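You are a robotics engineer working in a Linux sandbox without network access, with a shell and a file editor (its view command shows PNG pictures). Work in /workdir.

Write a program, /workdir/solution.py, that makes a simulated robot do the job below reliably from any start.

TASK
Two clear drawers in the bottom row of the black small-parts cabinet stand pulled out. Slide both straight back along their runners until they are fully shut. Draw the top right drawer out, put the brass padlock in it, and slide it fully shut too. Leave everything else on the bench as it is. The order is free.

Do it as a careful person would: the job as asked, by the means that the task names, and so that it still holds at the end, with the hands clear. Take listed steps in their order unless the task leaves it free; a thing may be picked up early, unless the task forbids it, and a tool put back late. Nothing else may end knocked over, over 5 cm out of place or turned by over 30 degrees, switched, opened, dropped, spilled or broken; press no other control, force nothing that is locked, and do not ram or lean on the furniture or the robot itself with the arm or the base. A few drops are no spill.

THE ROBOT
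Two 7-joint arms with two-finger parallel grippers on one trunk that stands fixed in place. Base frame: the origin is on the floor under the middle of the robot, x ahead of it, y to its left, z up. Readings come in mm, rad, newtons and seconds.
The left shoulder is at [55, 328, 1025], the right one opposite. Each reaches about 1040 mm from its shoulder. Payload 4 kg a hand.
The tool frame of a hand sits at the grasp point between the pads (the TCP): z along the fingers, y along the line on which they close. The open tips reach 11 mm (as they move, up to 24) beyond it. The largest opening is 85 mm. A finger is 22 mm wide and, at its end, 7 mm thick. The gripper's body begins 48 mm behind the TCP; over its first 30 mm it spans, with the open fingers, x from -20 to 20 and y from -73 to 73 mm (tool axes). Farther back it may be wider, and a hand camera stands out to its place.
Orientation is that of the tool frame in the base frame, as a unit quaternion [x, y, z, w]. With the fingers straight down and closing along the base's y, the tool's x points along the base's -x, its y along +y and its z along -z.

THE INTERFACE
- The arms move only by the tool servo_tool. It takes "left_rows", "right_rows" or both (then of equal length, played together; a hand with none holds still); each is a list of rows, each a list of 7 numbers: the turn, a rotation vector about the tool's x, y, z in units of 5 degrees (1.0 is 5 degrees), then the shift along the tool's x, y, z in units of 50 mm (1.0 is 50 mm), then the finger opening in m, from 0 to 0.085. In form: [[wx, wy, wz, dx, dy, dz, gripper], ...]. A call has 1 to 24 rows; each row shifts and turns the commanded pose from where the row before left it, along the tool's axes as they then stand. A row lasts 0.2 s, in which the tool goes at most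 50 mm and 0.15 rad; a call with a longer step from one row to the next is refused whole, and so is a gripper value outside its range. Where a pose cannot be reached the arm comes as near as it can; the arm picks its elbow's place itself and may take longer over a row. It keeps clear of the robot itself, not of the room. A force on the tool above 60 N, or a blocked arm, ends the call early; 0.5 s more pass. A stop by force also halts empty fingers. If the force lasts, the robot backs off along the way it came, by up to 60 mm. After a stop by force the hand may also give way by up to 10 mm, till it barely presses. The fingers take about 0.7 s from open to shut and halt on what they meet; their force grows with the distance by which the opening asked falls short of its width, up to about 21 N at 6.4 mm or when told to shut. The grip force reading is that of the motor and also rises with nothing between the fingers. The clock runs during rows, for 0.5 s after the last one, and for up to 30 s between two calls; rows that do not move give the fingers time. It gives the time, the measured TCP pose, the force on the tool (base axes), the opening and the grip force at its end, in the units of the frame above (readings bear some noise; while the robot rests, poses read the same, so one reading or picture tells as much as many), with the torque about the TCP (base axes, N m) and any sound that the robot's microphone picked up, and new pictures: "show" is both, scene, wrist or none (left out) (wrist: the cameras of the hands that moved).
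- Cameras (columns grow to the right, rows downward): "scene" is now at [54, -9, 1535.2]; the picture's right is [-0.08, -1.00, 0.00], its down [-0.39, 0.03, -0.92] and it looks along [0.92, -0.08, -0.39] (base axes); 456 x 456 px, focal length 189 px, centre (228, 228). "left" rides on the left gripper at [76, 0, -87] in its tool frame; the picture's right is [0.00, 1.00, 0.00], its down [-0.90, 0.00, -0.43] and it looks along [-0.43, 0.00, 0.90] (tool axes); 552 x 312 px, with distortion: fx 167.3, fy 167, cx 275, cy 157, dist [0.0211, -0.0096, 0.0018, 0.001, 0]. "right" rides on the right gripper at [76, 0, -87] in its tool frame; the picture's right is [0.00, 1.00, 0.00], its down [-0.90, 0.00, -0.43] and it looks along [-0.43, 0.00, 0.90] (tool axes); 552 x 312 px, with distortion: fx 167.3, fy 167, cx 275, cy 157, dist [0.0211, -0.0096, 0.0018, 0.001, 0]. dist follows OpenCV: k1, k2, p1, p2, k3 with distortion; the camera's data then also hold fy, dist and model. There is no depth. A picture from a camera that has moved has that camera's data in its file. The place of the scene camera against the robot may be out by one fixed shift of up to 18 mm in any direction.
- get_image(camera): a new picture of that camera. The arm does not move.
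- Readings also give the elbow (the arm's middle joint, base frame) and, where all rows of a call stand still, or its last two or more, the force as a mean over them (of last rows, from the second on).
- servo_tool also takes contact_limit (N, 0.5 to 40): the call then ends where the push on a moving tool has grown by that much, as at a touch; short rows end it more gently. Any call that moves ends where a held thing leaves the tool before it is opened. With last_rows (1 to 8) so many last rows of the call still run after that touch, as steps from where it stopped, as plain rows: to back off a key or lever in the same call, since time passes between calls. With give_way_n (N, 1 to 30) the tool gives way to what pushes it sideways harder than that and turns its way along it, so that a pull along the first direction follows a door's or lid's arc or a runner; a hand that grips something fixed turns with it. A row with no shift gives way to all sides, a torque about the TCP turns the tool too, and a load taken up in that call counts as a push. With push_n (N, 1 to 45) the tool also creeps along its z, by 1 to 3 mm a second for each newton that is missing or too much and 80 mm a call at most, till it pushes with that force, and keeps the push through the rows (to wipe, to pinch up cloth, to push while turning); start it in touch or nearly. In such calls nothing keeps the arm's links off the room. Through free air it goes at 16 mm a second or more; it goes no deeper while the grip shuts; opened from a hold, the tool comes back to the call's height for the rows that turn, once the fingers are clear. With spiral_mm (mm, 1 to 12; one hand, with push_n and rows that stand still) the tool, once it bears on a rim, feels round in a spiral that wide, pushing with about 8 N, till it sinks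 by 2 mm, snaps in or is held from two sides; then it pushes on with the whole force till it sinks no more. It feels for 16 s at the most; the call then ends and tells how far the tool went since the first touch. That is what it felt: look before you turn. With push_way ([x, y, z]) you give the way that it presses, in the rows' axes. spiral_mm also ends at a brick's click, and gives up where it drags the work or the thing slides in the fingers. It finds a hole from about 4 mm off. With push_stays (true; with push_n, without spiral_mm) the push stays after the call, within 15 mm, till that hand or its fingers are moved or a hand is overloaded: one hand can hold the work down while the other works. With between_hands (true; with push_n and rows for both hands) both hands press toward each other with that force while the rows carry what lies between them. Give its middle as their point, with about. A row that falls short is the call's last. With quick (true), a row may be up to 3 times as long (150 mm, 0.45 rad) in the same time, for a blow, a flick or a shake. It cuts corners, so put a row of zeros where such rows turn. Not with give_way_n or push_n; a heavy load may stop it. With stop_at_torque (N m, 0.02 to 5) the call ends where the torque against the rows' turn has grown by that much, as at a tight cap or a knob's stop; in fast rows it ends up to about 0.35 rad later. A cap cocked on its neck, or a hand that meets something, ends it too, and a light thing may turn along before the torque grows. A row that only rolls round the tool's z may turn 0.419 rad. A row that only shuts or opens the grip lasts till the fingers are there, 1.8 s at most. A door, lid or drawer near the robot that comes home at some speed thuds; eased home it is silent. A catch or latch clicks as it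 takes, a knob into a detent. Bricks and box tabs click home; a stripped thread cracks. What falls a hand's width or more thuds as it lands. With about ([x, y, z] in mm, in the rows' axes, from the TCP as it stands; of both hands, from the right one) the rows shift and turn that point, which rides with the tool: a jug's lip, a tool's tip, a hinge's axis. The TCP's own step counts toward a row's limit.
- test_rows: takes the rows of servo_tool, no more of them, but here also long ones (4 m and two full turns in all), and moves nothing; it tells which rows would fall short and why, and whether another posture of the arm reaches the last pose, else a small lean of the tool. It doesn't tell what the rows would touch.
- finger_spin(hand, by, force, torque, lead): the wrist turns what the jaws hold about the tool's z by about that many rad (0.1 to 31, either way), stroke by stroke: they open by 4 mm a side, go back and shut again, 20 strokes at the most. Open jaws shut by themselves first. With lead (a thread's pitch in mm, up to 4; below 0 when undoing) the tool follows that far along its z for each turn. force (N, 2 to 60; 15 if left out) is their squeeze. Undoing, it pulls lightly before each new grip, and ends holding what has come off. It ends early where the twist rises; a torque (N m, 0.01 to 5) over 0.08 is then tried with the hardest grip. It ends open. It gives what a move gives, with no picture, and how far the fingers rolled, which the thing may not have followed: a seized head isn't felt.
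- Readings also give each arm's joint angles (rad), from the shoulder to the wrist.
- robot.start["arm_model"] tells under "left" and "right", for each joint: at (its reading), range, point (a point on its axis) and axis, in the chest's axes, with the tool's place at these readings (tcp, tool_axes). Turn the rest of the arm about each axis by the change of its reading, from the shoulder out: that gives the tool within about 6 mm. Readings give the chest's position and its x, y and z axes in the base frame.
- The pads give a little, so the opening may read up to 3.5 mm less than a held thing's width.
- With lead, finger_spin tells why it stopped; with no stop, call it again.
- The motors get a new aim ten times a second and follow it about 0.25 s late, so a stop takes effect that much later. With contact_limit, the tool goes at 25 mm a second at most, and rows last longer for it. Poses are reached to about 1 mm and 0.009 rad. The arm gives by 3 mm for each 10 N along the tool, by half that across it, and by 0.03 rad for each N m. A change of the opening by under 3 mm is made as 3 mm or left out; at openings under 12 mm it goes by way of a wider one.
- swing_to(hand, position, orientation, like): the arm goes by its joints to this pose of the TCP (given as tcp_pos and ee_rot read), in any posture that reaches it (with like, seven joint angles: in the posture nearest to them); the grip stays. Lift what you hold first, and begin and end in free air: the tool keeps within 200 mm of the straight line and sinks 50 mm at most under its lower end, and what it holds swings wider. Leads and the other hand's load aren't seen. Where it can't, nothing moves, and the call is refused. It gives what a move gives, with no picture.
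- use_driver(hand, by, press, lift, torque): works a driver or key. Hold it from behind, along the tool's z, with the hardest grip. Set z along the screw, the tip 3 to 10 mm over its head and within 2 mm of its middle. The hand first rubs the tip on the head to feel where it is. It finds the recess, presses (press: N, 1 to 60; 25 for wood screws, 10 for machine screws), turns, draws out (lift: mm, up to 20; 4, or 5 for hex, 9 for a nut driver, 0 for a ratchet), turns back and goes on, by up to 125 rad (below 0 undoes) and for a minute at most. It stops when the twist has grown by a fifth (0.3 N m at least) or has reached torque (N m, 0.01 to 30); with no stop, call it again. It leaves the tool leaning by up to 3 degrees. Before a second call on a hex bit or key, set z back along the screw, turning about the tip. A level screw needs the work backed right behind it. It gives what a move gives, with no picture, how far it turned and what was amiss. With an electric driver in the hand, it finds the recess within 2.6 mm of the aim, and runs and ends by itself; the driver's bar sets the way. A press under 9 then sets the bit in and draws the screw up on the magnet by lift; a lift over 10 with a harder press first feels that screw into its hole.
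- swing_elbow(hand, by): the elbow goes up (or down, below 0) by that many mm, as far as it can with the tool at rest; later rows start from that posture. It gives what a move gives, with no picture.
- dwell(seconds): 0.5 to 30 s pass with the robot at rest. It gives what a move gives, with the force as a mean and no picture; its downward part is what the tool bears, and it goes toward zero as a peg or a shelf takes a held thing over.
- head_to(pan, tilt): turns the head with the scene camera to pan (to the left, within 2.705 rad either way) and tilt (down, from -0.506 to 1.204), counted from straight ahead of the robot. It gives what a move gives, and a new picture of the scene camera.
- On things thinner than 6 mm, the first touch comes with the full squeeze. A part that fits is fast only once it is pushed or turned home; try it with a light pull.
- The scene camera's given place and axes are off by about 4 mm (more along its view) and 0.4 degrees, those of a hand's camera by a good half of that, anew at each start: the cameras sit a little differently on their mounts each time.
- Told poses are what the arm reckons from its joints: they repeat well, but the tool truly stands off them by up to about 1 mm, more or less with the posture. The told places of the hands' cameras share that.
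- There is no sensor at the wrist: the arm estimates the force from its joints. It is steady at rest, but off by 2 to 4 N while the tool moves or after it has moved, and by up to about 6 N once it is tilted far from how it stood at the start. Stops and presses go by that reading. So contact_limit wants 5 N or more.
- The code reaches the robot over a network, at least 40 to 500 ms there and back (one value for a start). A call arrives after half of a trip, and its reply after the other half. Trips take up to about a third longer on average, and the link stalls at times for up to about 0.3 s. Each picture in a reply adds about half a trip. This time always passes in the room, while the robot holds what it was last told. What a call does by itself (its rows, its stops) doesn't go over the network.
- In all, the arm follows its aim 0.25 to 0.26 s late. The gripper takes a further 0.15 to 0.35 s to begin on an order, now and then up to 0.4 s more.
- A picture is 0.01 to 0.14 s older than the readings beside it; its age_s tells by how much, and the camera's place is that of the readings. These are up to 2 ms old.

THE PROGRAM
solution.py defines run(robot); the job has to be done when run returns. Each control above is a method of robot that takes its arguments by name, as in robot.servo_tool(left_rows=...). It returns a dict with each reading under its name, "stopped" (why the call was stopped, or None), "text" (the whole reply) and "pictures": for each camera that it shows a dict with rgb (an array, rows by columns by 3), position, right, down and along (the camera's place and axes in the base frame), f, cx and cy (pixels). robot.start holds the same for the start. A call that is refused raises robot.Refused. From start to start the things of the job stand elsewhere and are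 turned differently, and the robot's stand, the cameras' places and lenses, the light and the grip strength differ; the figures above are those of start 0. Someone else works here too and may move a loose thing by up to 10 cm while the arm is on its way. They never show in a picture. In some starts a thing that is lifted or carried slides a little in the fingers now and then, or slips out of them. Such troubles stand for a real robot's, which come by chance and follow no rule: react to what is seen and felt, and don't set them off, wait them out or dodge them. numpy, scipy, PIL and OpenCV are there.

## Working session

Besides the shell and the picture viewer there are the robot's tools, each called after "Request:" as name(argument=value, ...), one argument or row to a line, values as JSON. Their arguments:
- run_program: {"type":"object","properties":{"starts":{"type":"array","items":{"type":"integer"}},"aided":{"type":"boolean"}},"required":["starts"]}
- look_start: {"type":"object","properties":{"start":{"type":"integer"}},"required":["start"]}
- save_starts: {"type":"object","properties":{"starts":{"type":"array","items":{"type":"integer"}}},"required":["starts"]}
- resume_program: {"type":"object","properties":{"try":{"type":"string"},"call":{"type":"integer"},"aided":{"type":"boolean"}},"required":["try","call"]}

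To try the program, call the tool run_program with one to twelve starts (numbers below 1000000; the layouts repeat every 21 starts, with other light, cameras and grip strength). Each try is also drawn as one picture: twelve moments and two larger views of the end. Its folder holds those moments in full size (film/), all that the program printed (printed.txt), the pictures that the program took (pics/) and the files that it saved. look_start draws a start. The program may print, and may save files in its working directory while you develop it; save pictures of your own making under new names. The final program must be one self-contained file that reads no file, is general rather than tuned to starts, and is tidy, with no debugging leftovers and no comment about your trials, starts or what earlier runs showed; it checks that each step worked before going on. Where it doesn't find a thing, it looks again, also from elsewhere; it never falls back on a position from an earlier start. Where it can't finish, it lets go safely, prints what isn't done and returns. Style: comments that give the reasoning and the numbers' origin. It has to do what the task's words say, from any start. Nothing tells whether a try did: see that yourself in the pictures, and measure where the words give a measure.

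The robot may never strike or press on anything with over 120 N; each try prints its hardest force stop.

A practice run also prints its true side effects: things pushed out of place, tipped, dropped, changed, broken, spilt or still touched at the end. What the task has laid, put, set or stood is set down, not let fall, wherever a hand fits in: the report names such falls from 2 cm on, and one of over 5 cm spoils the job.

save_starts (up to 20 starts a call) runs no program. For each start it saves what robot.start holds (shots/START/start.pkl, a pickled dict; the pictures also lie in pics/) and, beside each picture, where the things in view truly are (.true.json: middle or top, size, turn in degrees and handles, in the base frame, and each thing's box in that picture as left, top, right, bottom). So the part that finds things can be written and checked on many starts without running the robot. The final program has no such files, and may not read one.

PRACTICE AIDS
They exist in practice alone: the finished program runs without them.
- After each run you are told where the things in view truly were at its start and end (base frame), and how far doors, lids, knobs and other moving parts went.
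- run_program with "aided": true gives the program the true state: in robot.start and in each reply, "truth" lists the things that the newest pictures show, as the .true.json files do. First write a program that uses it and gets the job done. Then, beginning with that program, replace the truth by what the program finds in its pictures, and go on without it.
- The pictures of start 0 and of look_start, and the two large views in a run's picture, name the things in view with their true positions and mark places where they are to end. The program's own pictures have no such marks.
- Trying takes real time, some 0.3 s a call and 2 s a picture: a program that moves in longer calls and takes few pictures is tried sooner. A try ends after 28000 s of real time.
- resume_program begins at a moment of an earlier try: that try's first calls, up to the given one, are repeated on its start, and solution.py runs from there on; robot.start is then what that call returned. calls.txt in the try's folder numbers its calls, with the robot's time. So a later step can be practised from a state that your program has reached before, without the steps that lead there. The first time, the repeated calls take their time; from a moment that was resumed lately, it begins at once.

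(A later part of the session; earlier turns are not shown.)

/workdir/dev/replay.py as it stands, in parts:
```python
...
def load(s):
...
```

Request:
run_program(
  starts=[178,179,180,181,182,183,184,185,186,187],
  aided=false,
)

```text
start 178: the program ran to its end; ended at 418 s after 135 calls; force stops 0; side effects: none; picture: runs/029_start178/film.png
truly, at the start (base frame, mm): bottom left fixings cabinet drawer middle [971.0, -101.0, 909.0], slid to 100.0 (shut 0.0, open 125.0); bottom second fixings cabinet drawer middle [903.0, -169.0, 909.0], slid to 100.0 (shut 0.0, open 125.0); top right fixings cabinet drawer middle [836.0, -377.0, 1128.0], slid to 0.0 (shut 0.0, open 125.0); padlock middle [944.0, 279.0, 887.0], turned 178.0 degrees; top right fixings cabinet drawer inside top [837.0, -378.0, 1111.0], turned -135.0 degrees; torch middle [529.0, -62.0, 902.0], turned -130.0 degrees
truly, at the end (base frame, mm): bottom left fixings cabinet drawer middle [1042.0, -171.0, 909.0], slid to -0.0 (shut 0.0, open 125.0); bottom second fixings cabinet drawer middle [973.0, -240.0, 909.0], slid to -0.0 (shut 0.0, open 125.0); top right fixings cabinet drawer middle [836.0, -377.0, 1128.0], slid to -0.0 (shut 0.0, open 125.0); padlock middle [817.0, -350.0, 1118.0], turned 45.0 degrees; top right fixings cabinet drawer inside top [837.0, -378.0, 1111.0], turned -135.0 degrees
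truly, parts that move: bottom left fixings cabinet drawer slides from 0 (shut) to 125 (open) mm: 100 at the start, -0 to 100 on the way, -0 at the end; bottom second fixings cabinet drawer slides from 0 (shut) to 125 (open) mm: 100 at the start, -0 to 100 on the way, -0 at the end; top right fixings cabinet drawer slides from 0 (shut) to 125 (open) mm: 0 at the start, 0 to 124.8 on the way, -0 at the end; second third fixings cabinet drawer slides from 0 (shut) to 125 (open) mm: 0 at the start, 0 to 0 on the way, 0 at the end; top third fixings cabinet drawer slides from 0 (shut) to 125 (open) mm: 0 at the start, 0 to 0 on the way, 0 at the end; second right fixings cabinet drawer slides from 0 (shut) to 125 (open) mm: 0 at the start, 0 to 0 on the way, 0 at the end; third third fixings cabinet drawer slides from 0 (shut) to 125 (open) mm: 0 at the start, 0 to 0 on the way, 0 at the end; third right fixings cabinet drawer slides from 0 (shut) to 125 (open) mm: 0 at the start, 0 to 0 on the way, 0 at the end

start 179: the program ran to its end; ended at 368 s after 101 calls; force stops 0; side effects: none; picture: runs/029_start179/film.png
truly, at the start (base frame, mm): bottom left fixings cabinet drawer middle [900.0, -30.0, 909.0], slid to 100.0 (shut 0.0, open 125.0); bottom second fixings cabinet drawer middle [832.0, -99.0, 909.0], slid to 100.0 (shut 0.0, open 125.0); top right fixings cabinet drawer middle [765.0, -306.0, 1128.0], slid to 0.0 (shut 0.0, open 125.0); padlock middle [897.0, 373.0, 887.0], turned -107.0 degrees; top right fixings cabinet drawer inside top [767.0, -308.0, 1111.0], turned -135.0 degrees; second right fixings cabinet drawer middle [765.0, -306.0, 1055.0], slid to 0.0 (shut 0.0, open 125.0); torch middle [458.0, 8.0, 902.0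], turned -130.0 degrees; third right fixings cabinet drawer middle [765.0, -306.0, 982.0], slid to 0.0 (shut 0.0, open 125.0); safety goggles middle [629.0, 36.0, 917.0], turned -115.0 degrees
truly, at the end (base frame, mm): bottom left fixings cabinet drawer middle [971.0, -101.0, 909.0], slid to -0.0 (shut 0.0, open 125.0); bottom second fixings cabinet drawer middle [903.0, -169.0, 909.0], slid to -0.0 (shut 0.0, open 125.0); top right fixings cabinet drawer middle [765.0, -306.0, 1128.0], slid to -0.0 (shut 0.0, open 125.0); padlock middle [746.0, -286.0, 1118.0], turned 45.0 degrees
truly, parts that move: bottom left fixings cabinet drawer slides from 0 (shut) to 125 (open) mm: 100 at the start, -0 to 100 on the way, -0 at the end; bottom second fixings cabinet drawer slides from 0 (shut) to 125 (open) mm: 100 at the start, -0 to 100 on the way, -0 at the end; top right fixings cabinet drawer slides from 0 (shut) to 125 (open) mm: 0 at the start, 0 to 124.8 on the way, -0 at the end; second right fixings cabinet drawer slides from 0 (shut) to 125 (open) mm: 0 at the start, 0 to 0 on the way, 0 at the end; third right fixings cabinet drawer slides from 0 (shut) to 125 (open) mm: 0 at the start, 0 to 0 on the way, 0 at the end; top third fixings cabinet drawer slides from 0 (shut) to 125 (open) mm: 0 at the start, 0 to 0 on the way, 0 at the end; second third fixings cabinet drawer slides from 0 (shut) to 125 (open) mm: 0 at the start, 0 to 0 on the way, 0 at the end; third third fixings cabinet drawer slides from 0 (shut) to 125 (open) mm: 0 at the start, 0 to 0 on the way, 0 at the end

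start 180: the program ran to its end; ended at 313 s after 82 calls; force stops 0; side effects: none; picture: runs/029_start180/film.png
truly, at the start (base frame, mm): bottom left fixings cabinet drawer middle [658.0, 516.0, 909.0], slid to 100.0 (shut 0.0, open 125.0); bottom second fixings cabinet drawer middle [658.0, 419.0, 909.0], slid to 100.0 (shut 0.0, open 125.0); top right fixings cabinet drawer middle [758.0, 225.0, 1128.0], slid to 0.0 (shut 0.0, open 125.0); padlock middle [451.0, 920.0, 887.0], turned 114.0 degrees; pencil middle [348.0, 804.0, 884.0], turned -75.0 degrees; mug middle [468.0, 664.0, 927.0], turned -60.0 degrees; seventeen millimetre socket middle [348.0, 930.0, 902.0], turned 60.0 degrees; safety goggles middle [419.0, 371.0, 917.0], turned -70.0 degrees; thirteen millimetre socket middle [348.0, 970.0, 902.0], turned 30.0 degrees
truly, at the end (base frame, mm): bottom left fixings cabinet drawer middle [758.0, 516.0, 909.0], slid to -0.0 (shut 0.0, open 125.0); bottom second fixings cabinet drawer middle [758.0, 419.0, 909.0], slid to -0.0 (shut 0.0, open 125.0); top right fixings cabinet drawer middle [758.0, 225.0, 1128.0], slid to -0.0 (shut 0.0, open 125.0); padlock middle [732.0, 226.0, 1118.0], turned 90.0 degrees
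truly, parts that move: bottom left fixings cabinet drawer slides from 0 (shut) to 125 (open) mm: 100 at the start, -0 to 100 on the way, -0 at the end; bottom second fixings cabinet drawer slides from 0 (shut) to 125 (open) mm: 100 at the start, -0 to 100 on the way, -0 at the end; top right fixings cabinet drawer slides from 0 (shut) to 125 (open) mm: 0 at the start, 0 to 124.8 on the way, -0 at the end; top third fixings cabinet drawer slides from 0 (shut) to 125 (open) mm: 0 at the start, 0 to 0 on the way, 0 at the end; top second fixings cabinet drawer slides from 0 (shut) to 125 (open) mm: 0 at the start, 0 to 0 on the way, 0 at the end; second third fixings cabinet drawer slides from 0 (shut) to 125 (open) mm: 0 at the start, 0 to 0 on the way, 0 at the end; second second fixings cabinet drawer slides from 0 (shut) to 125 (open) mm: 0 at the start, 0 to 0 on the way, 0 at the end; top left fixings cabinet drawer slides from 0 (shut) to 125 (open) mm: 0 at the start, 0 to 0 on the way, 0 at the end

start 181: the program ran to its end; ended at 254 s after 78 calls; force stops 0; side effects: none; picture: runs/029_start181/film.png
truly, at the start (base frame, mm): bottom left fixings cabinet drawer middle [658.0, 516.0, 909.0], slid to 100.0 (shut 0.0, open 125.0); bottom second fixings cabinet drawer middle [658.0, 419.0, 909.0], slid to 100.0 (shut 0.0, open 125.0); top right fixings cabinet drawer middle [758.0, 225.0, 1128.0], slid to 0.0 (shut 0.0, open 125.0); padlock middle [591.0, 833.0, 887.0], turned -179.0 degrees; top right fixings cabinet drawer inside top [760.0, 225.0, 1111.0], turned -90.0 degrees; pencil middle [292.0, 750.0, 884.0], turned -75.0 degrees; mug middle [412.0, 610.0, 927.0], turned -60.0 degrees; seventeen millimetre socket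 middle [348.0, 930.0, 902.0], turned 60.0 degrees; tape measure middle [522.0, 730.0, 913.0], turned -40.0 degrees; safety goggles middle [419.0, 371.0, 917.0], turned -70.0 degrees; thirteen millimetre socket middle [348.0, 970.0, 902.0], turned 30.0 degrees
truly, at the end (base frame, mm): bottom left fixings cabinet drawer middle [758.0, 516.0, 909.0], slid to -0.0 (shut 0.0, open 125.0); bottom second fixings cabinet drawer middle [758.0, 419.0, 909.0], slid to -0.0 (shut 0.0, open 125.0); top right fixings cabinet drawer middle [758.0, 225.0, 1128.0], slid to -0.0 (shut 0.0, open 125.0); padlock middle [731.0, 225.0, 1118.0], turned 91.0 degrees
truly, parts that move: bottom left fixings cabinet drawer slides from 0 (shut) to 125 (open) mm: 100 at the start, -0 to 100 on the way, -0 at the end; bottom second fixings cabinet drawer slides from 0 (shut) to 125 (open) mm: 100 at the start, -0 to 100 on the way, -0 at the end; top right fixings cabinet drawer slides from 0 (shut) to 125 (open) mm: 0 at the start, 0 to 124.8 on the way, -0 at the end; top third fixings cabinet drawer slides from 0 (shut) to 125 (open) mm: 0 at the start, 0 to 0 on the way, 0 at the end; top second fixings cabinet drawer slides from 0 (shut) to 125 (open) mm: 0 at the start, 0 to 0 on the way, 0 at the end; second third fixings cabinet drawer slides from 0 (shut) to 125 (open) mm: 0 at the start, 0 to 0 on the way, 0 at the end; second second fixings cabinet drawer slides from 0 (shut) to 125 (open) mm: 0 at the start, 0 to 0 on the way, 0 at the end; third third fixings cabinet drawer slides from 0 (shut) to 125 (open) mm: 0 at the start, 0 to 0 on the way, 0 at the end

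start 182: the program ran to its end; ended at 349 s after 114 calls; force stops 0; side effects: none; picture: runs/029_start182/film.png
truly, at the start (base frame, mm): bottom left fixings cabinet drawer middle [900.0, -171.0, 909.0], slid to 100.0 (shut 0.0, open 125.0); bottom second fixings cabinet drawer middle [832.0, -240.0, 909.0], slid to 100.0 (shut 0.0, open 125.0); top right fixings cabinet drawer middle [765.0, -448.0, 1128.0], slid to 0.0 (shut 0.0, open 125.0); padlock middle [957.0, 192.0, 887.0], turned 92.0 degrees; torch middle [458.0, -133.0, 902.0], turned -130.0 degrees; safety goggles middle [629.0, -105.0, 917.0], turned -115.0 degrees; second right fixings cabinet drawer middle [765.0, -448.0, 1055.0], slid to 0.0 (shut 0.0, open 125.0); third right fixings cabinet drawer middle [765.0, -448.0, 982.0], slid to 0.0 (shut 0.0, open 125.0)
truly, at the end (base frame, mm): bottom left fixings cabinet drawer middle [971.0, -242.0, 909.0], slid to -0.0 (shut 0.0, open 125.0); bottom second fixings cabinet drawer middle [903.0, -311.0, 909.0], slid to -0.0 (shut 0.0, open 125.0); top right fixings cabinet drawer middle [765.0, -448.0, 1128.0], slid to -0.0 (shut 0.0, open 125.0); padlock middle [741.0, -423.0, 1118.0], turned 44.0 degrees; top right fixings cabinet drawer inside top [767.0, -449.0, 1111.0], turned -135.0 degrees
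truly, parts that move: bottom left fixings cabinet drawer slides from 0 (shut) to 125 (open) mm: 100 at the start, -0 to 100 on the way, -0 at the end; bottom second fixings cabinet drawer slides from 0 (shut) to 125 (open) mm: 100 at the start, -0 to 100 on the way, -0 at the end; top right fixings cabinet drawer slides from 0 (shut) to 125 (open) mm: 0 at the start, 0 to 124.8 on the way, -0 at the end; second right fixings cabinet drawer slides from 0 (shut) to 125 (open) mm: 0 at the start, 0 to 0 on the way, 0 at the end; third right fixings cabinet drawer slides from 0 (shut) to 125 (open) mm: 0 at the start, 0 to 0 on the way, 0 at the end; second third fixings cabinet drawer slides from 0 (shut) to 125 (open) mm: 0 at the start, 0 to 0 on the way, 0 at the end; top third fixings cabinet drawer slides from 0 (shut) to 125 (open) mm: 0 at the start, 0 to 0 on the way, 0 at the end; second second fixings cabinet drawer slides from 0 (shut) to 125 (open) mm: 0 at the start, 0 to 0 on the way, 0 at the end

start 183: the program ran to its end; ended at 425 s after 128 calls; force stops 0; side effects: none; picture: runs/029_start183/film.png
truly, at the start (base frame, mm): bottom left fixings cabinet drawer middle [900.0, -101.0, 909.0], slid to 100.0 (shut 0.0, open 125.0); bottom second fixings cabinet drawer middle [832.0, -169.0, 909.0], slid to 100.0 (shut 0.0, open 125.0); top right fixings cabinet drawer middle [765.0, -377.0, 1128.0], slid to 0.0 (shut 0.0, open 125.0); padlock middle [1025.0, 311.0, 887.0], turned -157.0 degrees; top right fixings cabinet drawer inside top [767.0, -378.0, 1111.0], turned -135.0 degrees; torch middle [458.0, -62.0, 902.0], turned -130.0 degrees; second right fixings cabinet drawer middle [765.0, -377.0, 1055.0], slid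 to 0.0 (shut 0.0, open 125.0); third right fixings cabinet drawer middle [765.0, -377.0, 982.0], slid to 0.0 (shut 0.0, open 125.0); safety goggles middle [629.0, -34.0, 917.0], turned -115.0 degrees
truly, at the end (base frame, mm): bottom left fixings cabinet drawer middle [971.0, -171.0, 909.0], slid to -0.0 (shut 0.0, open 125.0); bottom second fixings cabinet drawer middle [903.0, -240.0, 909.0], slid to -0.0 (shut 0.0, open 125.0); top right fixings cabinet drawer middle [765.0, -377.0, 1128.0], slid to -0.0 (shut 0.0, open 125.0); padlock middle [748.0, -362.0, 1118.0], turned 45.0 degrees; top right fixings cabinet drawer inside top [767.0, -378.0, 1111.0], turned -135.0 degrees
truly, parts that move: bottom left fixings cabinet drawer slides from 0 (shut) to 125 (open) mm: 100 at the start, -0 to 100 on the way, -0 at the end; bottom second fixings cabinet drawer slides from 0 (shut) to 125 (open) mm: 100 at the start, -0 to 100 on the way, -0 at the end; top right fixings cabinet drawer slides from 0 (shut) to 125 (open) mm: 0 at the start, 0 to 124.8 on the way, -0 at the end; second right fixings cabinet drawer slides from 0 (shut) to 125 (open) mm: 0 at the start, 0 to 0 on the way, 0 at the end; third right fixings cabinet drawer slides from 0 (shut) to 125 (open) mm: 0 at the start, 0 to 0 on the way, 0 at the end; second third fixings cabinet drawer slides from 0 (shut) to 125 (open) mm: 0 at the start, 0 to 0 on the way, 0 at the end; top third fixings cabinet drawer slides from 0 (shut) to 125 (open) mm: 0 at the start, 0 to 0 on the way, 0 at the end; third third fixings cabinet drawer slides from 0 (shut) to 125 (open) mm: 0 at the start, 0 to 0 on the way, 0 at the end

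start 184: the program ran to its end; ended at 366 s after 123 calls; force stops 0; side effects: none; picture: runs/029_start184/film.png
truly, at the start (base frame, mm): bottom left fixings cabinet drawer middle [900.0, -171.0, 909.0], slid to 100.0 (shut 0.0, open 125.0); bottom second fixings cabinet drawer middle [832.0, -240.0, 909.0], slid to 100.0 (shut 0.0, open 125.0); top right fixings cabinet drawer middle [765.0, -448.0, 1128.0], slid to 0.0 (shut 0.0, open 125.0); padlock middle [947.0, 199.0, 887.0], turned 102.0 degrees; torch middle [458.0, -133.0, 902.0], turned -130.0 degrees; safety goggles middle [629.0, -105.0, 917.0], turned -115.0 degrees; second right fixings cabinet drawer middle [765.0, -448.0, 1055.0], slid to 0.0 (shut 0.0, open 125.0); third right fixings cabinet drawer middle [765.0, -448.0, 982.0], slid to 0.0 (shut 0.0, open 125.0)
truly, at the end (base frame, mm): bottom left fixings cabinet drawer middle [971.0, -242.0, 909.0], slid to -0.0 (shut 0.0, open 125.0); bottom second fixings cabinet drawer middle [903.0, -311.0, 909.0], slid to -0.0 (shut 0.0, open 125.0); top right fixings cabinet drawer middle [765.0, -448.0, 1128.0], slid to -0.0 (shut 0.0, open 125.0); padlock middle [743.0, -427.0, 1118.0], turned 45.0 degrees
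truly, parts that move: bottom left fixings cabinet drawer slides from 0 (shut) to 125 (open) mm: 100 at the start, -0 to 100 on the way, -0 at the end; bottom second fixings cabinet drawer slides from 0 (shut) to 125 (open) mm: 100 at the start, -0 to 100 on the way, -0 at the end; top right fixings cabinet drawer slides from 0 (shut) to 125 (open) mm: 0 at the start, 0 to 124.8 on the way, -0 at the end; second right fixings cabinet drawer slides from 0 (shut) to 125 (open) mm: 0 at the start, 0 to 0 on the way, 0 at the end; third right fixings cabinet drawer slides from 0 (shut) to 125 (open) mm: 0 at the start, 0 to 0 on the way, 0 at the end; second third fixings cabinet drawer slides from 0 (shut) to 125 (open) mm: 0 at the start, 0 to 0 on the way, 0 at the end; top third fixings cabinet drawer slides from 0 (shut) to 125 (open) mm: 0 at the start, 0 to 0 on the way, 0 at the end; third third fixings cabinet drawer slides from 0 (shut) to 125 (open) mm: 0 at the start, 0 to 0 on the way, 0 at the end

start 185: the program ran to its end; ended at 388 s after 126 calls; force stops 0; side effects: none; picture: runs/029_start185/film.png
truly, at the start (base frame, mm): bottom left fixings cabinet drawer middle [900.0, -171.0, 909.0], slid to 100.0 (shut 0.0, open 125.0); bottom second fixings cabinet drawer middle [832.0, -240.0, 909.0], slid to 100.0 (shut 0.0, open 125.0); top right fixings cabinet drawer middle [765.0, -448.0, 1128.0], slid to 0.0 (shut 0.0, open 125.0); padlock middle [968.0, 189.0, 887.0], turned -101.0 degrees; top right fixings cabinet drawer inside top [767.0, -449.0, 1111.0], turned -135.0 degrees; torch middle [458.0, -133.0, 902.0], turned -130.0 degrees; safety goggles middle [629.0, -105.0, 917.0], turned -115.0 degrees; second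 right fixings cabinet drawer middle [765.0, -448.0, 1055.0], slid to 0.0 (shut 0.0, open 125.0); third right fixings cabinet drawer middle [765.0, -448.0, 982.0], slid to 0.0 (shut 0.0, open 125.0)
truly, at the end (base frame, mm): bottom left fixings cabinet drawer middle [971.0, -242.0, 909.0], slid to -0.0 (shut 0.0, open 125.0); bottom second fixings cabinet drawer middle [903.0, -311.0, 909.0], slid to -0.0 (shut 0.0, open 125.0); top right fixings cabinet drawer middle [765.0, -448.0, 1128.0], slid to -0.0 (shut 0.0, open 125.0); padlock middle [761.0, -445.0, 1118.0], turned -134.0 degrees
truly, parts that move: bottom left fixings cabinet drawer slides from 0 (shut) to 125 (open) mm: 100 at the start, -0 to 100 on the way, -0 at the end; bottom second fixings cabinet drawer slides from 0 (shut) to 125 (open) mm: 100 at the start, -0 to 100 on the way, -0 at the end; top right fixings cabinet drawer slides from 0 (shut) to 125 (open) mm: 0 at the start, 0 to 124.8 on the way, -0 at the end; second right fixings cabinet drawer slides from 0 (shut) to 125 (open) mm: 0 at the start, 0 to 0 on the way, 0 at the end; third right fixings cabinet drawer slides from 0 (shut) to 125 (open) mm: 0 at the start, 0 to 0 on the way, 0 at the end; second third fixings cabinet drawer slides from 0 (shut) to 125 (open) mm: 0 at the start, 0 to 0 on the way, 0 at the end; top third fixings cabinet drawer slides from 0 (shut) to 125 (open) mm: 0 at the start, 0 to 0 on the way, 0 at the end; third third fixings cabinet drawer slides from 0 (shut) to 125 (open) mm: 0 at the start, 0 to 0 on the way, 0 at the end

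start 186: the program ran to its end; ended at 331 s after 104 calls; force stops 0; side effects: none; picture: runs/029_start186/film.png
truly, at the start (base frame, mm): bottom left fixings cabinet drawer middle [908.0, -35.0, 909.0], slid to 100.0 (shut 0.0, open 125.0); bottom second fixings cabinet drawer middle [908.0, -132.0, 909.0], slid to 100.0 (shut 0.0, open 125.0); top right fixings cabinet drawer middle [1008.0, -326.0, 1128.0], slid to 0.0 (shut 0.0, open 125.0); padlock middle [789.0, 288.0, 887.0], turned -71.0 degrees; torch middle [568.0, -320.0, 902.0], turned -85.0 degrees; pencil middle [498.0, 200.0, 884.0], turned -75.0 degrees; seventeen millimetre socket middle [598.0, 380.0, 902.0], turned 60.0 degrees; thirteen millimetre socket middle [598.0, 420.0, 902.0], turned 30.0 degrees; eight millimetre socket middle [598.0, 460.0, 902.0], turned 0.0 degrees; safety goggles middle [669.0, -179.0, 917.0], turned -70.0 degrees; spring clamp middle [689.0, 395.0, 892.0], turned -100.0 degrees; mug middle [618.0, 60.0, 927.0], turned -60.0 degrees; tape measure middle [728.0, 180.0, 913.0], turned -40.0 degrees
truly, at the end (base frame, mm): bottom left fixings cabinet drawer middle [1008.0, -34.0, 909.0], slid to -0.0 (shut 0.0, open 125.0); bottom second fixings cabinet drawer middle [1008.0, -132.0, 909.0], slid to -0.0 (shut 0.0, open 125.0); top right fixings cabinet drawer middle [1008.0, -326.0, 1128.0], slid to -0.0 (shut 0.0, open 125.0); padlock middle [1013.0, -325.0, 1118.0], turned -90.0 degrees; top right fixings cabinet drawer inside top [1010.0, -326.0, 1111.0], turned -90.0 degrees
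truly, parts that move: bottom left fixings cabinet drawer slides from 0 (shut) to 125 (open) mm: 100 at the start, -0 to 100 on the way, -0 at the end; bottom second fixings cabinet drawer slides from 0 (shut) to 125 (open) mm: 100 at the start, -0 to 100 on the way, -0 at the end; top right fixings cabinet drawer slides from 0 (shut) to 125 (open) mm: 0 at the start, 0 to 124.8 on the way, -0 at the end; second third fixings cabinet drawer slides from 0 (shut) to 125 (open) mm: 0 at the start, 0 to 0 on the way, 0 at the end; top third fixings cabinet drawer slides from 0 (shut) to 125 (open) mm: 0 at the start, 0 to 0 on the way, 0 at the end; second second fixings cabinet drawer slides from 0 (shut) to 125 (open) mm: 0 at the start, 0 to 0 on the way, 0 at the end; top second fixings cabinet drawer slides from 0 (shut) to 125 (open) mm: 0 at the start, 0 to 0 on the way, 0 at the end; third third fixings cabinet drawer slides from 0 (shut) to 125 (open) mm: 0 at the start, 0 to 0 on the way, 0 at the end

start 187: the program ran to its end; ended at 336 s after 104 calls; force stops 0; side effects: none; picture: runs/029_start187/film.png
truly, at the start (base frame, mm): bottom left fixings cabinet drawer middle [900.0, -30.0, 909.0], slid to 100.0 (shut 0.0, open 125.0); bottom second fixings cabinet drawer middle [832.0, -99.0, 909.0], slid to 100.0 (shut 0.0, open 125.0); top right fixings cabinet drawer middle [765.0, -306.0, 1128.0], slid to 0.0 (shut 0.0, open 125.0); padlock middle [971.0, 322.0, 887.0], turned 143.0 degrees; top right fixings cabinet drawer inside top [767.0, -308.0, 1111.0], turned -135.0 degrees; second right fixings cabinet drawer middle [765.0, -306.0, 1055.0], slid to 0.0 (shut 0.0, open 125.0); torch middle [458.0, 8.0, 902.0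], turned -130.0 degrees; third right fixings cabinet drawer middle [765.0, -306.0, 982.0], slid to 0.0 (shut 0.0, open 125.0); safety goggles middle [629.0, 36.0, 917.0], turned -115.0 degrees
truly, at the end (base frame, mm): bottom left fixings cabinet drawer middle [971.0, -101.0, 909.0], slid to -0.0 (shut 0.0, open 125.0); bottom second fixings cabinet drawer middle [903.0, -169.0, 909.0], slid to -0.0 (shut 0.0, open 125.0); top right fixings cabinet drawer middle [765.0, -306.0, 1128.0], slid to -0.0 (shut 0.0, open 125.0); padlock middle [750.0, -289.0, 1118.0], turned 38.0 degrees; top right fixings cabinet drawer inside top [767.0, -308.0, 1111.0], turned -135.0 degrees
truly, parts that move: bottom left fixings cabinet drawer slides from 0 (shut) to 125 (open) mm: 100 at the start, -0 to 100 on the way, -0 at the end; bottom second fixings cabinet drawer slides from 0 (shut) to 125 (open) mm: 100 at the start, -0 to 100 on the way, -0 at the end; top right fixings cabinet drawer slides from 0 (shut) to 125 (open) mm: 0 at the start, 0 to 124.8 on the way, -0 at the end; second right fixings cabinet drawer slides from 0 (shut) to 125 (open) mm: 0 at the start, 0 to 0 on the way, 0 at the end; third right fixings cabinet drawer slides from 0 (shut) to 125 (open) mm: 0 at the start, 0 to 0 on the way, 0 at the end; second third fixings cabinet drawer slides from 0 (shut) to 125 (open) mm: 0 at the start, 0 to 0 on the way, 0 at the end; top third fixings cabinet drawer slides from 0 (shut) to 125 (open) mm: 0 at the start, 0 to 0 on the way, 0 at the end; third third fixings cabinet drawer slides from 0 (shut) to 125 (open) mm: 0 at the start, 0 to 0 on the way, 0 at the end
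```

```bash
cd /workdir && cat > dev/seq.py <<'EOF'
"""Pick episodes of a run, from its calls and its pictures' camera data alone."""
import sys, glob, json, os, re
import numpy as np
for d in sorted(sum((glob.glob(f'runs/{a}_*') for a in sys.argv[1:]), [])):
    calls = [l.split() for l in open(d + '/calls.txt') if re.match(r'\d+ ', l)]
    kinds = [c[3] for c in calls]; times = [float(c[1]) for c in calls]
    pics = sorted(glob.glob(d + '/pics/*.json'))
    pics = [p for p in pics if '.true.' not in p and not os.path.basename(p).startswith('000')]
    imgs = [i for i, k in enumerate(kinds) if k == 'get_image']
    out = []
    for n, i in enumerate(imgs):
        j = i + 1
        while j < len(kinds) and kinds[j] == 'servo_tool':
            j += 1
        if n < len(pics):
            pos = json.load(open(pics[n])).get('position')
        else:
            pos = None
        # a pick's picture is taken low over the bench, straight after a straight move
        if kinds[i - 1] == 'servo_tool' and times[i] > 120 and pos is not None and pos[2] < 1130 and j - i - 1 >= 1:
            out.append(f"[{os.path.basename(pics[n])[:-5]} z{pos[2]:.0f} n={j - i - 1} " + ' '.join(f'{times[k] - times[k - 1]:.1f}' for k in range(i + 1, j)) + ']')
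    print(d[5:], len(pics), len(imgs)); [print('    ', o) for o in out]
EOF
python dev/seq.py 025; python dev/brief.py 025 | sed -E 's/cab\([^)]*\)//; s/see\([^)]*\)//g; s/![a-z]+\([^)]*\)//g' | cut -c1-330; ls runs/029_start178/pics | head -12
```

```text
025_start150 16 16
     [071_left z1099 n=15 2.7 2.4 2.6 1.9 1.0 2.1 1.5 5.6 1.3 1.8 2.1 1.5 1.4 1.4 1.5]
     [100_right z1111 n=9 2.9 2.4 2.3 1.7 1.2 1.8 1.8 2.3 1.1]
     [121_right z1106 n=15 2.8 2.5 2.1 1.6 1.1 2.0 1.4 5.6 5.2 3.7 3.1 1.5 1.4 2.8 1.3]
025_start151 16 16
     [079_left z1106 n=14 3.2 2.6 2.4 1.7 0.9 2.1 1.5 4.4 2.0 2.0 1.7 1.3 1.4 1.8]
     [108_right z1102 n=16 2.7 2.3 2.6 2.0 1.1 2.1 2.2 6.3 4.3 2.0 3.6 3.0 1.5 1.4 2.7 1.1]
025_start152 12 12
     [072_right z1101 n=16 2.3 2.3 2.2 1.4 0.9 2.0 1.3 5.6 5.5 1.7 2.7 3.1 1.5 1.3 2.2 1.1]
025_start153 16 16
     [068_left z1106 n=9 2.2 2.2 1.6 1.3 0.8 1.5 1.4 1.9 0.9]
     [086_left z1106 n=14 2.3 2.1 1.8 1.2 0.8 1.8 1.3 5.4 1.6 1.3 1.2 1.2 1.1 1.2]
     [111_right z1070 n=16 2.4 2.4 1.8 1.3 0.8 1.8 1.3 5.4 5.3 3.1 3.0 2.9 1.3 1.0 2.1 1.0]
025_start154 14 14
     [069_left z1110 n=14 2.7 2.5 2.3 1.6 1.1 2.2 1.5 5.4 1.8 2.3 1.7 1.5 1.5 1.5]
     [096_right z1101 n=15 2.9 2.6 2.1 1.9 1.2 2.0 1.5 5.9 3.8 3.1 3.2 1.6 1.5 2.7 1.3]
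025_start155 50 50
     [077_left z1107 n=14 2.9 2.1 2.2 1.3 0.7 1.6 1.2 3.9 1.5 1.8 1.3 1.2 1.7 1.3]
     [103_left z1075 n=8 2.3 2.2 1.9 1.3 0.7 1.9 1.5 1.2]
     [120_left z1076 n=9 2.4 2.2 2.0 1.2 0.8 1.6 1.6 2.1 1.0]
     [138_left z1075 n=10 2.3 2.2 2.1 1.3 0.7 1.7 1.4 5.4 3.6 1.0]
     [254_left z1104 n=14 2.4 2.1 2.3 1.5 0.8 1.9 1.6 2.6 1.6 1.9 1.4 1.4 1.2 1.9]
     [277_right z1108 n=15 2.1 2.2 2.1 1.4 0.7 1.9 1.3 5.3 4.2 3.3 2.9 1.3 1.6 2.7 1.0]
025_start156 18 18
     [072_left z1102 n=8 2.3 2.5 2.1 1.5 0.9 1.4 1.8 1.3]
     [098_left z1107 n=15 2.4 2.3 2.3 1.6 0.8 2.0 1.3 5.4 1.1 1.6 1.9 1.4 1.2 1.3 1.2]
     [122_left z1088 n=15 2.4 2.2 2.3 1.4 0.8 2.0 1.3 5.6 4.3 3.0 3.1 1.6 1.3 2.4 1.0]
025_start157 16 16
     [083_left z1107 n=14 2.4 2.2 1.8 1.5 0.8 1.9 1.3 4.2 1.6 1.9 1.4 1.2 1.2 1.3]
     [109_right z1102 n=15 2.4 2.2 2.2 1.5 0.8 1.9 1.5 5.5 4.8 3.3 3.0 1.3 1.3 2.4 0.9]
025_start158 12 12
     [068_left z1113 n=16 2.3 2.4 2.2 1.5 1.0 1.7 1.3 5.4 5.5 1.8 3.1 3.1 1.6 1.2 2.4 1.0]
025_start159 19 19
     [072_left z1109 n=15 2.6 2.3 2.2 1.6 1.5 2.0 1.4 5.6 1.5 1.8 1.7 1.3 1.3 1.3 1.4]
     [098_left z1098 n=10 2.6 2.3 1.7 1.3 1.0 2.0 1.4 5.6 3.5 1.4]
     [126_left z1071 n=15 2.6 2.5 1.9 1.5 1.5 1.5 1.6 5.5 3.7 3.6 2.9 1.5 1.3 2.8 1.1]
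025_start150  SS   pull  pick l(90,p30,o84) gl0.95 rest([-230 300 ],200)    pick r(180,p45,o62) gl0.92 MISS   pick r(180,p37,o62) gl0.89 drawer  IN shut[3,3] <c>
025_start151  SS   pull   pick l(0,p37,o62) gl0.97 rest([-335 55 ],20)    pick r(0,p30,o62) gl0.87 drawer  IN shut[3,3] <c>
025_start152  SS   pull  pick r(180,p75,o62) gl0.99 drawer  IN shut[3,3] <c>
025_start153  SS   pull  pick l(0,p55,o62) gl0.96 MISS   pick l(0,p55,o62) gl0.96 rest([-160 370 ],0)    pick r(180,p95,o62) gl0.94 drawer  IN shut[3,3] <c>
025_start154  SS   pull  pick l(180,p55,o62) gl0.85 rest([-265 125 ],240)    pick r(180,p30,o62) gl0.88 drawer  IN shut[3,3] <c>
025_start155  SS   pull   pick l(190,p37,o67) gl0.90 rest([-160 335 ],140)    pick l(180,p95,o62) gl0.92 drawer  SLIP[-160.8  341.8   26.5]   pick l(180,p95,o62) gl0.91 MISS   pick l(180,p95,o62) gl0.89 drawer  SLIP[ 33.5  74.6 349.1] <thud, thud>  up? ! route r 2 room 32 from [204.  167.  147.5]h61p36 to [192.5 112.7  87.7]h77p
025_start156  SS   pull  pick l(180,p30,o62) gl0.94 rest([-265 335 ],200)  SLIP[-533.8  225.8   35.2] SLIP[-533.5  226.2   55.7]    pick l(123,p45,o85) gl0.94 rest([-195 300 ],200)    pick l(180,p85,o62) gl0.85 drawer  IN shut[3,3] <c>
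025_start157  SS   pull   pick l(90,p55,o73) gl0.96 rest([-230 370 ],200)    pick r(180,p30,o62) gl0.92 drawer  IN shut[3,3] <c>
025_start158  SS   pull  pick l(0,p55,o62) gl0.98 drawer  IN shut[3,3] <c>
025_start159  SS   pull  pick l(180,p55,o62) gl0.97 rest([-195 300 ],160)    pick l(180,p30,o62) gl0.90 drawer  SLIP[ 48.5  77.3 347.1] <thud> NOT-IN   pick l(0,p95,o62) gl0.93 drawer  IN shut[3,3] <c>
000_left.json
000_left.png
000_right.json
000_right.png
000_scene.json
000_scene.png
003_left.json
003_left.png
006_right.json
006_right.png
007_left.json
007_left.png
```

```bash
cd /workdir && sleep 2; python dev/seq.py 028 029
```

```text
028_start168 14 14
     [068_left z1111 n=14 2.3 2.3 2.5 1.7 1.3 2.0 1.2 3.8 1.7 1.9 1.4 1.3 1.2 1.3]
     [093_left z1078 n=15 2.5 2.2 2.5 1.5 0.8 1.9 1.3 5.5 5.2 3.1 3.4 1.6 1.4 2.6 1.3]
028_start169 18 18
     [070_left z1112 n=9 2.3 2.2 2.2 1.4 0.8 1.4 1.2 1.9 1.2]
     [089_left z1111 n=8 2.3 2.2 2.1 1.3 0.9 1.8 1.5 1.3]
     [107_left z1111 n=14 2.3 2.2 2.0 1.3 0.8 1.7 1.2 3.9 1.6 1.7 1.3 1.2 1.2 1.2]
     [130_right z1077 n=15 2.2 2.2 2.2 1.3 0.8 2.0 1.2 5.4 4.2 3.3 3.1 1.5 1.6 2.5 0.9]
028_start170 20 20
     [070_right z1104 n=15 2.9 2.4 2.5 1.8 1.0 2.0 1.4 5.7 1.4 1.9 1.9 1.6 1.5 1.4 1.5]
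     [095_right z1099 n=9 2.6 2.5 1.9 1.7 1.0 2.1 1.5 1.4 1.4]
     [114_right z1098 n=9 2.6 2.4 2.0 1.6 1.0 2.2 1.4 5.0 1.6]
     [133_right z1109 n=9 2.6 2.5 2.1 1.6 1.1 2.1 1.5 3.7 1.4]
     [152_right z1105 n=15 2.4 2.5 2.1 1.5 1.1 2.2 1.4 5.7 2.4 3.8 3.0 1.7 1.4 2.8 1.2]
028_start171 18 18
     [080_left z1108 n=14 2.7 2.2 2.3 1.6 0.9 2.0 1.5 5.5 1.9 1.9 1.3 1.3 2.0 1.3]
     [104_left z1074 n=8 2.6 2.2 2.2 1.4 0.9 2.0 1.4 1.2]
     [121_left z1076 n=16 2.4 2.3 2.1 1.5 0.8 2.0 1.3 5.5 6.2 1.5 3.1 3.0 1.6 1.3 2.8 1.1]
028_start172 14 14
     [078_left z1104 n=16 2.8 3.2 2.4 1.7 1.1 2.1 1.4 5.7 5.7 3.6 3.6 1.8 1.5 2.8 1.3 2.2]
028_start173 14 14
     [069_left z1111 n=14 2.3 2.3 1.9 1.2 0.8 1.6 1.2 1.7 1.5 1.8 1.2 1.3 1.2 1.3]
     [094_right z1100 n=16 2.3 2.2 2.1 1.5 0.7 1.3 1.1 5.4 5.3 1.4 2.7 3.1 1.4 1.2 2.1 0.9]
028_start174 14 14
     [075_left z1111 n=14 2.2 2.2 1.9 1.3 0.8 1.9 1.1 3.9 1.6 1.8 1.2 1.4 1.2 1.2]
     [100_right z1102 n=15 2.1 2.2 2.3 1.4 0.8 1.9 1.2 5.5 4.2 3.2 3.1 1.4 1.0 2.5 0.9]
028_start175 14 14
     [069_left z1110 n=15 2.8 2.5 2.1 1.5 1.0 1.6 1.4 5.7 1.3 2.0 2.2 1.6 1.6 1.4 1.7]
     [097_right z1101 n=15 2.7 2.6 2.3 1.8 1.0 2.1 1.5 5.8 3.7 3.4 3.1 1.8 1.4 2.6 1.2]
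028_start176 16 16
     [076_left z1107 n=14 2.5 2.4 2.3 1.6 1.0 2.0 1.4 3.9 1.8 2.0 1.4 1.6 1.5 1.4]
     [102_left z1077 n=15 2.5 2.3 2.4 1.4 1.0 2.0 1.4 5.5 4.3 3.3 3.3 1.8 1.4 2.5 1.2]
028_start177 16 16
     [069_left z1101 n=14 2.2 2.4 2.2 1.5 0.8 1.7 1.2 5.1 1.6 1.8 1.3 1.2 1.1 1.4]
     [095_left z1076 n=9 2.4 2.3 2.0 1.4 0.8 1.7 1.7 2.2 1.0]
     [114_left z1075 n=16 2.1 2.2 2.1 1.4 0.8 1.9 1.9 5.6 5.4 1.8 3.1 3.0 1.4 1.2 2.3 1.0]
029_start178 18 18
     [078_left z1108 n=9 2.6 2.2 2.2 1.4 1.1 2.3 2.0 2.0 1.2]
     [106_left z1098 n=15 2.9 2.2 2.5 1.7 0.8 1.8 1.2 5.4 5.0 1.8 1.9 1.4 1.4 1.4 1.5]
     [135_right z1101 n=15 3.0 2.2 1.7 1.2 0.8 1.4 1.1 5.4 4.8 3.2 2.9 1.3 1.2 2.4 1.0]
029_start179 14 14
     [069_left z1113 n=14 3.3 2.5 2.5 1.7 1.0 2.2 1.6 5.3 2.0 2.1 1.5 1.6 1.5 1.6]
     [094_left z1077 n=16 2.9 2.5 2.4 1.6 1.2 1.6 1.5 5.6 5.7 3.8 3.4 3.4 1.7 1.9 2.6 1.4]
029_start180 12 12
     [075_left z1110 n=16 3.0 2.6 2.4 1.8 1.0 2.3 1.6 5.7 5.9 2.1 3.6 3.3 1.7 1.6 3.0 1.4]
029_start181 12 12
     [069_left z1108 n=15 2.5 2.2 2.1 1.4 0.8 1.7 1.7 5.3 5.5 3.4 2.7 1.3 1.2 2.5 1.0]
029_start182 16 16
     [084_left z1106 n=14 2.8 2.2 2.3 1.5 0.8 1.7 1.2 4.2 1.6 1.9 1.3 1.2 1.2 1.2]
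     [111_right z1102 n=15 2.4 2.2 2.1 1.4 0.8 1.4 1.2 5.4 4.0 3.4 2.8 1.3 1.0 2.6 1.1]
029_start183 18 18
     [080_left z1096 n=16 3.1 2.3 2.0 1.9 1.8 0.9 2.0 1.3 5.5 1.0 1.7 1.8 1.4 1.9 1.3 1.5]
     [107_left z1072 n=9 2.8 2.3 2.1 1.5 0.9 1.7 1.7 2.1 1.2]
     [125_left z1072 n=15 2.4 2.3 2.0 1.4 0.9 2.0 1.2 6.3 6.3 3.0 2.9 1.6 1.3 2.5 1.1]
029_start184 16 16
     [075_left z1111 n=8 2.9 3.0 2.1 1.5 0.7 2.1 1.5 1.2]
     [093_left z1111 n=14 3.4 2.2 2.2 1.4 0.8 1.9 1.1 5.7 1.6 1.9 1.3 1.3 1.3 1.2]
     [119_right z1108 n=15 2.9 2.1 2.0 1.3 0.8 1.9 1.5 5.5 4.4 3.4 2.8 1.3 1.0 2.5 1.0]
029_start185 16 16
     [077_left z1111 n=14 2.6 2.3 2.5 1.8 0.9 2.0 1.3 5.2 1.7 2.2 1.6 1.3 1.5 1.4]
     [104_right z1103 n=9 2.9 2.4 2.1 1.6 0.9 2.1 1.3 2.2 1.5]
     [123_right z1108 n=15 3.0 2.3 2.2 1.6 1.0 2.0 1.3 5.5 3.5 3.6 3.2 1.4 1.4 2.7 1.0]
029_start186 14 14
     [073_left z1107 n=14 2.5 2.3 2.2 1.5 0.8 2.0 1.2 4.8 1.6 2.0 1.5 1.4 1.3 1.2]
     [098_right z1100 n=15 2.5 2.2 2.3 1.6 0.9 1.9 1.3 5.6 2.6 3.1 3.1 1.6 1.3 2.6 1.1]
029_start187 16 16
     [072_left z1095 n=14 2.6 2.2 1.9 1.5 0.7 1.9 1.2 5.3 1.6 1.6 1.3 1.1 1.2 1.3]
     [097_left z1071 n=15 2.4 2.2 1.8 1.3 0.8 1.8 1.2 5.3 5.4 2.9 2.8 1.4 1.0 2.3 1.1]
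```

```bash
cd /workdir && cmp solution.py dev/final_candidate.py && python - <<'EOF'
import glob, re
for d in sorted(glob.glob('runs/028_*') + glob.glob('runs/029_*')):
    calls = [l.split() for l in open(d + '/calls.txt') if re.match(r'\d+ ', l)]
    kinds = [c[3] for c in calls]
    for i, k in enumerate(kinds):
        if k == 'get_image' and kinds[i - 1] == 'servo_tool' and float(calls[i][1]) > 120:
            j = i + 1
            while j < len(kinds) and kinds[j] == 'servo_tool':
                j += 1
            if 1 <= j - i - 1 <= 12:
                print(d[5:], 'picture call', calls[i][0], 'n', j - i - 1, 'last but one', calls[j - 2][0])
EOF
cat > solution.py <<'EOF'
def run(robot):
    s = robot.start
    print("stopped:", s["stopped"], "| widths", s["left_gripper_width"], s["right_gripper_width"],
          "| z", s["left_tcp_pos"][2], s["right_tcp_pos"][2], "| thud" if "thud" in s["text"] else "")
EOF
```

```text
028_start168 picture call 68 n 1 last but one 68
028_start169 picture call 53 n 9 last but one 61
028_start169 picture call 65 n 1 last but one 65
028_start169 picture call 69 n 8 last but one 76
028_start169 picture call 80 n 1 last but one 80
028_start169 picture call 123 n 1 last but one 123
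028_start170 picture call 72 n 9 last but one 80
028_start170 picture call 84 n 1 last but one 84
028_start170 picture call 88 n 9 last but one 96
028_start170 picture call 101 n 1 last but one 101
028_start170 picture call 105 n 9 last but one 113
028_start170 picture call 118 n 1 last but one 118
028_start170 picture call 140 n 1 last but one 140
028_start171 picture call 76 n 1 last but one 76
028_start171 picture call 80 n 8 last but one 87
028_start171 picture call 91 n 1 last but one 91
028_start173 picture call 70 n 1 last but one 70
028_start173 picture call 94 n 1 last but one 94
028_start174 picture call 73 n 1 last but one 73
028_start174 picture call 96 n 1 last but one 96
028_start175 picture call 68 n 1 last but one 68
028_start175 picture call 92 n 1 last but one 92
028_start176 picture call 75 n 1 last but one 75
028_start177 picture call 70 n 1 last but one 70
028_start177 picture call 74 n 9 last but one 82
028_start177 picture call 86 n 1 last but one 86
029_start178 picture call 59 n 9 last but one 67
029_start178 picture call 102 n 1 last but one 102
029_start178 picture call 125 n 1 last but one 125
029_start179 picture call 68 n 1 last but one 68
029_start180 picture call 73 n 1 last but one 73
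029_start181 picture call 69 n 1 last but one 69
029_start182 picture call 104 n 1 last but one 104
029_start183 picture call 83 n 9 last but one 91
029_start183 picture call 95 n 1 last but one 95
029_start183 picture call 118 n 1 last but one 118
029_start184 picture call 57 n 8 last but one 64
029_start184 picture call 68 n 1 last but one 68
029_start184 picture call 113 n 1 last but one 113
029_start185 picture call 82 n 9 last but one 90
029_start185 picture call 94 n 1 last but one 94
029_start185 picture call 116 n 1 last but one 116
029_start186 picture call 94 n 1 last but one 94
```

Request:
resume_program(
  try="029_start178",
  call=67,
)

```text
start 178: the program ran to its end; ended at 216 s after 0 calls; force stops 0; side effects: none; picture: runs/030_start178/film.png
truly, at the start (base frame, mm): bottom left fixings cabinet drawer middle [971.0, -101.0, 909.0], slid to 100.0 (shut 0.0, open 125.0); bottom second fixings cabinet drawer middle [903.0, -169.0, 909.0], slid to 100.0 (shut 0.0, open 125.0); top right fixings cabinet drawer middle [836.0, -377.0, 1128.0], slid to 0.0 (shut 0.0, open 125.0); padlock middle [944.0, 279.0, 887.0], turned 178.0 degrees; top right fixings cabinet drawer inside top [837.0, -378.0, 1111.0], turned -135.0 degrees; torch middle [529.0, -62.0, 902.0], turned -130.0 degrees
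truly, at the end (base frame, mm): bottom left fixings cabinet drawer middle [1042.0, -171.0, 909.0], slid to -0.0 (shut 0.0, open 125.0); bottom second fixings cabinet drawer middle [973.0, -240.0, 909.0], slid to -0.0 (shut 0.0, open 125.0); top right fixings cabinet drawer middle [748.0, -289.0, 1128.0], slid to 124.8 (shut 0.0, open 125.0); padlock middle [1035.0, 246.0, 887.0], turned -179.0 degrees; top right fixings cabinet drawer inside top [749.0, -290.0, 1111.0], turned -135.0 degrees; pencil middle [878.0, 324.0, 884.0], turned -120.0 degrees; mug middle [864.0, 140.0, 927.0], turned -105.0 degrees; tape measure middle [1026.0, 147.0, 913.0], turned -85.0 degrees; seventeen millimetre socket middle [1045.0, 412.0, 902.0], turned 15.0 degrees; thirteen millimetre socket middle [1073.0, 440.0, 902.0], turned -15.0 degrees; spring clamp middle [1151.0, 326.0, 892.0], turned -145.0 degrees; eight millimetre socket middle [1102.0, 468.0, 902.0], turned -45.0 degrees; right side bench drawer middle [838.0, 49.0, 741.0], slid to 0.0 (shut 0.0, open 385.0); safety goggles middle [700.0, -34.0, 917.0], turned -115.0 degrees; oil can middle [1194.0, -19.0, 973.0], turned -105.0 degrees
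truly, parts that move: bottom left fixings cabinet drawer slides from 0 (shut) to 125 (open) mm: 100 at the start, -0 to 100 on the way, -0 at the end; bottom second fixings cabinet drawer slides from 0 (shut) to 125 (open) mm: 100 at the start, -0 to 100 on the way, -0 at the end; top right fixings cabinet drawer slides from 0 (shut) to 125 (open) mm: 0 at the start, 0 to 124.8 on the way, 124.8 at the end; second third fixings cabinet drawer slides from 0 (shut) to 125 (open) mm: 0 at the start, 0 to 0 on the way, 0 at the end; top third fixings cabinet drawer slides from 0 (shut) to 125 (open) mm: 0 at the start, 0 to 0 on the way, 0 at the end; second right fixings cabinet drawer slides from 0 (shut) to 125 (open) mm: 0 at the start, 0 to 0 on the way, 0 at the end; third third fixings cabinet drawer slides from 0 (shut) to 125 (open) mm: 0 at the start, 0 to 0 on the way, 0 at the end; third right fixings cabinet drawer slides from 0 (shut) to 125 (open) mm: 0 at the start, 0 to 0 on the way, 0 at the end
stopped: None | widths 84.4 0.0 | z 988.9 1400.2
```

Request:
resume_program(
  try="029_start183",
  call=91,
)

```text
start 183: the program ran to its end; ended at 316 s after 0 calls; force stops 0; side effects: none; picture: runs/031_start183/film.png
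truly, at the start (base frame, mm): bottom left fixings cabinet drawer middle [900.0, -101.0, 909.0], slid to 100.0 (shut 0.0, open 125.0); bottom second fixings cabinet drawer middle [832.0, -169.0, 909.0], slid to 100.0 (shut 0.0, open 125.0); top right fixings cabinet drawer middle [765.0, -377.0, 1128.0], slid to 0.0 (shut 0.0, open 125.0); padlock middle [1025.0, 311.0, 887.0], turned -157.0 degrees; top right fixings cabinet drawer inside top [767.0, -378.0, 1111.0], turned -135.0 degrees; torch middle [458.0, -62.0, 902.0], turned -130.0 degrees; second right fixings cabinet drawer middle [765.0, -377.0, 1055.0], slid to 0.0 (shut 0.0, open 125.0); third right fixings cabinet drawer middle [765.0, -377.0, 982.0], slid to 0.0 (shut 0.0, open 125.0); safety goggles middle [629.0, -34.0, 917.0], turned -115.0 degrees
truly, at the end (base frame, mm): bottom left fixings cabinet drawer middle [971.0, -171.0, 909.0], slid to -0.0 (shut 0.0, open 125.0); bottom second fixings cabinet drawer middle [903.0, -240.0, 909.0], slid to -0.0 (shut 0.0, open 125.0); top right fixings cabinet drawer middle [677.0, -289.0, 1128.0], slid to 124.8 (shut 0.0, open 125.0); padlock middle [679.0, 197.0, 887.0], turned 123.0 degrees; top right fixings cabinet drawer inside top [678.0, -290.0, 1111.0], turned -135.0 degrees; mug middle [799.0, 67.0, 927.0], turned -105.0 degrees; safety goggles middle [629.0, -34.0, 917.0], turned -115.0 degrees; pencil middle [813.0, 250.0, 884.0], turned -120.0 degrees; right side bench drawer middle [768.0, 49.0, 741.0], slid to 0.0 (shut 0.0, open 385.0); torch middle [458.0, -62.0, 902.0], turned -130.0 degrees; tape measure middle [961.0, 74.0, 913.0], turned -85.0 degrees; third left fixings cabinet drawer middle [971.0, -171.0, 982.0], slid to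 0.0 (shut 0.0, open 125.0); second left fixings cabinet drawer middle [971.0, -171.0, 1055.0], slid to 0.0 (shut 0.0, open 125.0); third second fixings cabinet drawer middle [903.0, -240.0, 982.0], slid to 0.0 (shut 0.0, open 125.0); second second fixings cabinet drawer middle [903.0, -240.0, 1055.0], slid to 0.0 (shut 0.0, open 125.0); seventeen millimetre socket middle [974.0, 412.0, 902.0], turned 15.0 degrees
truly, parts that move: bottom left fixings cabinet drawer slides from 0 (shut) to 125 (open) mm: 100 at the start, -0 to 100 on the way, -0 at the end; bottom second fixings cabinet drawer slides from 0 (shut) to 125 (open) mm: 100 at the start, -0 to 100 on the way, -0 at the end; top right fixings cabinet drawer slides from 0 (shut) to 125 (open) mm: 0 at the start, 0 to 124.8 on the way, 124.8 at the end; second right fixings cabinet drawer slides from 0 (shut) to 125 (open) mm: 0 at the start, 0 to 0 on the way, 0 at the end; third right fixings cabinet drawer slides from 0 (shut) to 125 (open) mm: 0 at the start, 0 to 0 on the way, 0 at the end; second third fixings cabinet drawer slides from 0 (shut) to 125 (open) mm: 0 at the start, 0 to 0 on the way, 0 at the end; top third fixings cabinet drawer slides from 0 (shut) to 125 (open) mm: 0 at the start, 0 to 0 on the way, 0 at the end; third third fixings cabinet drawer slides from 0 (shut) to 125 (open) mm: 0 at the start, 0 to 0 on the way, 0 at the end
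stopped: None | widths 62.4 0.0 | z 992.7 1399.2
```

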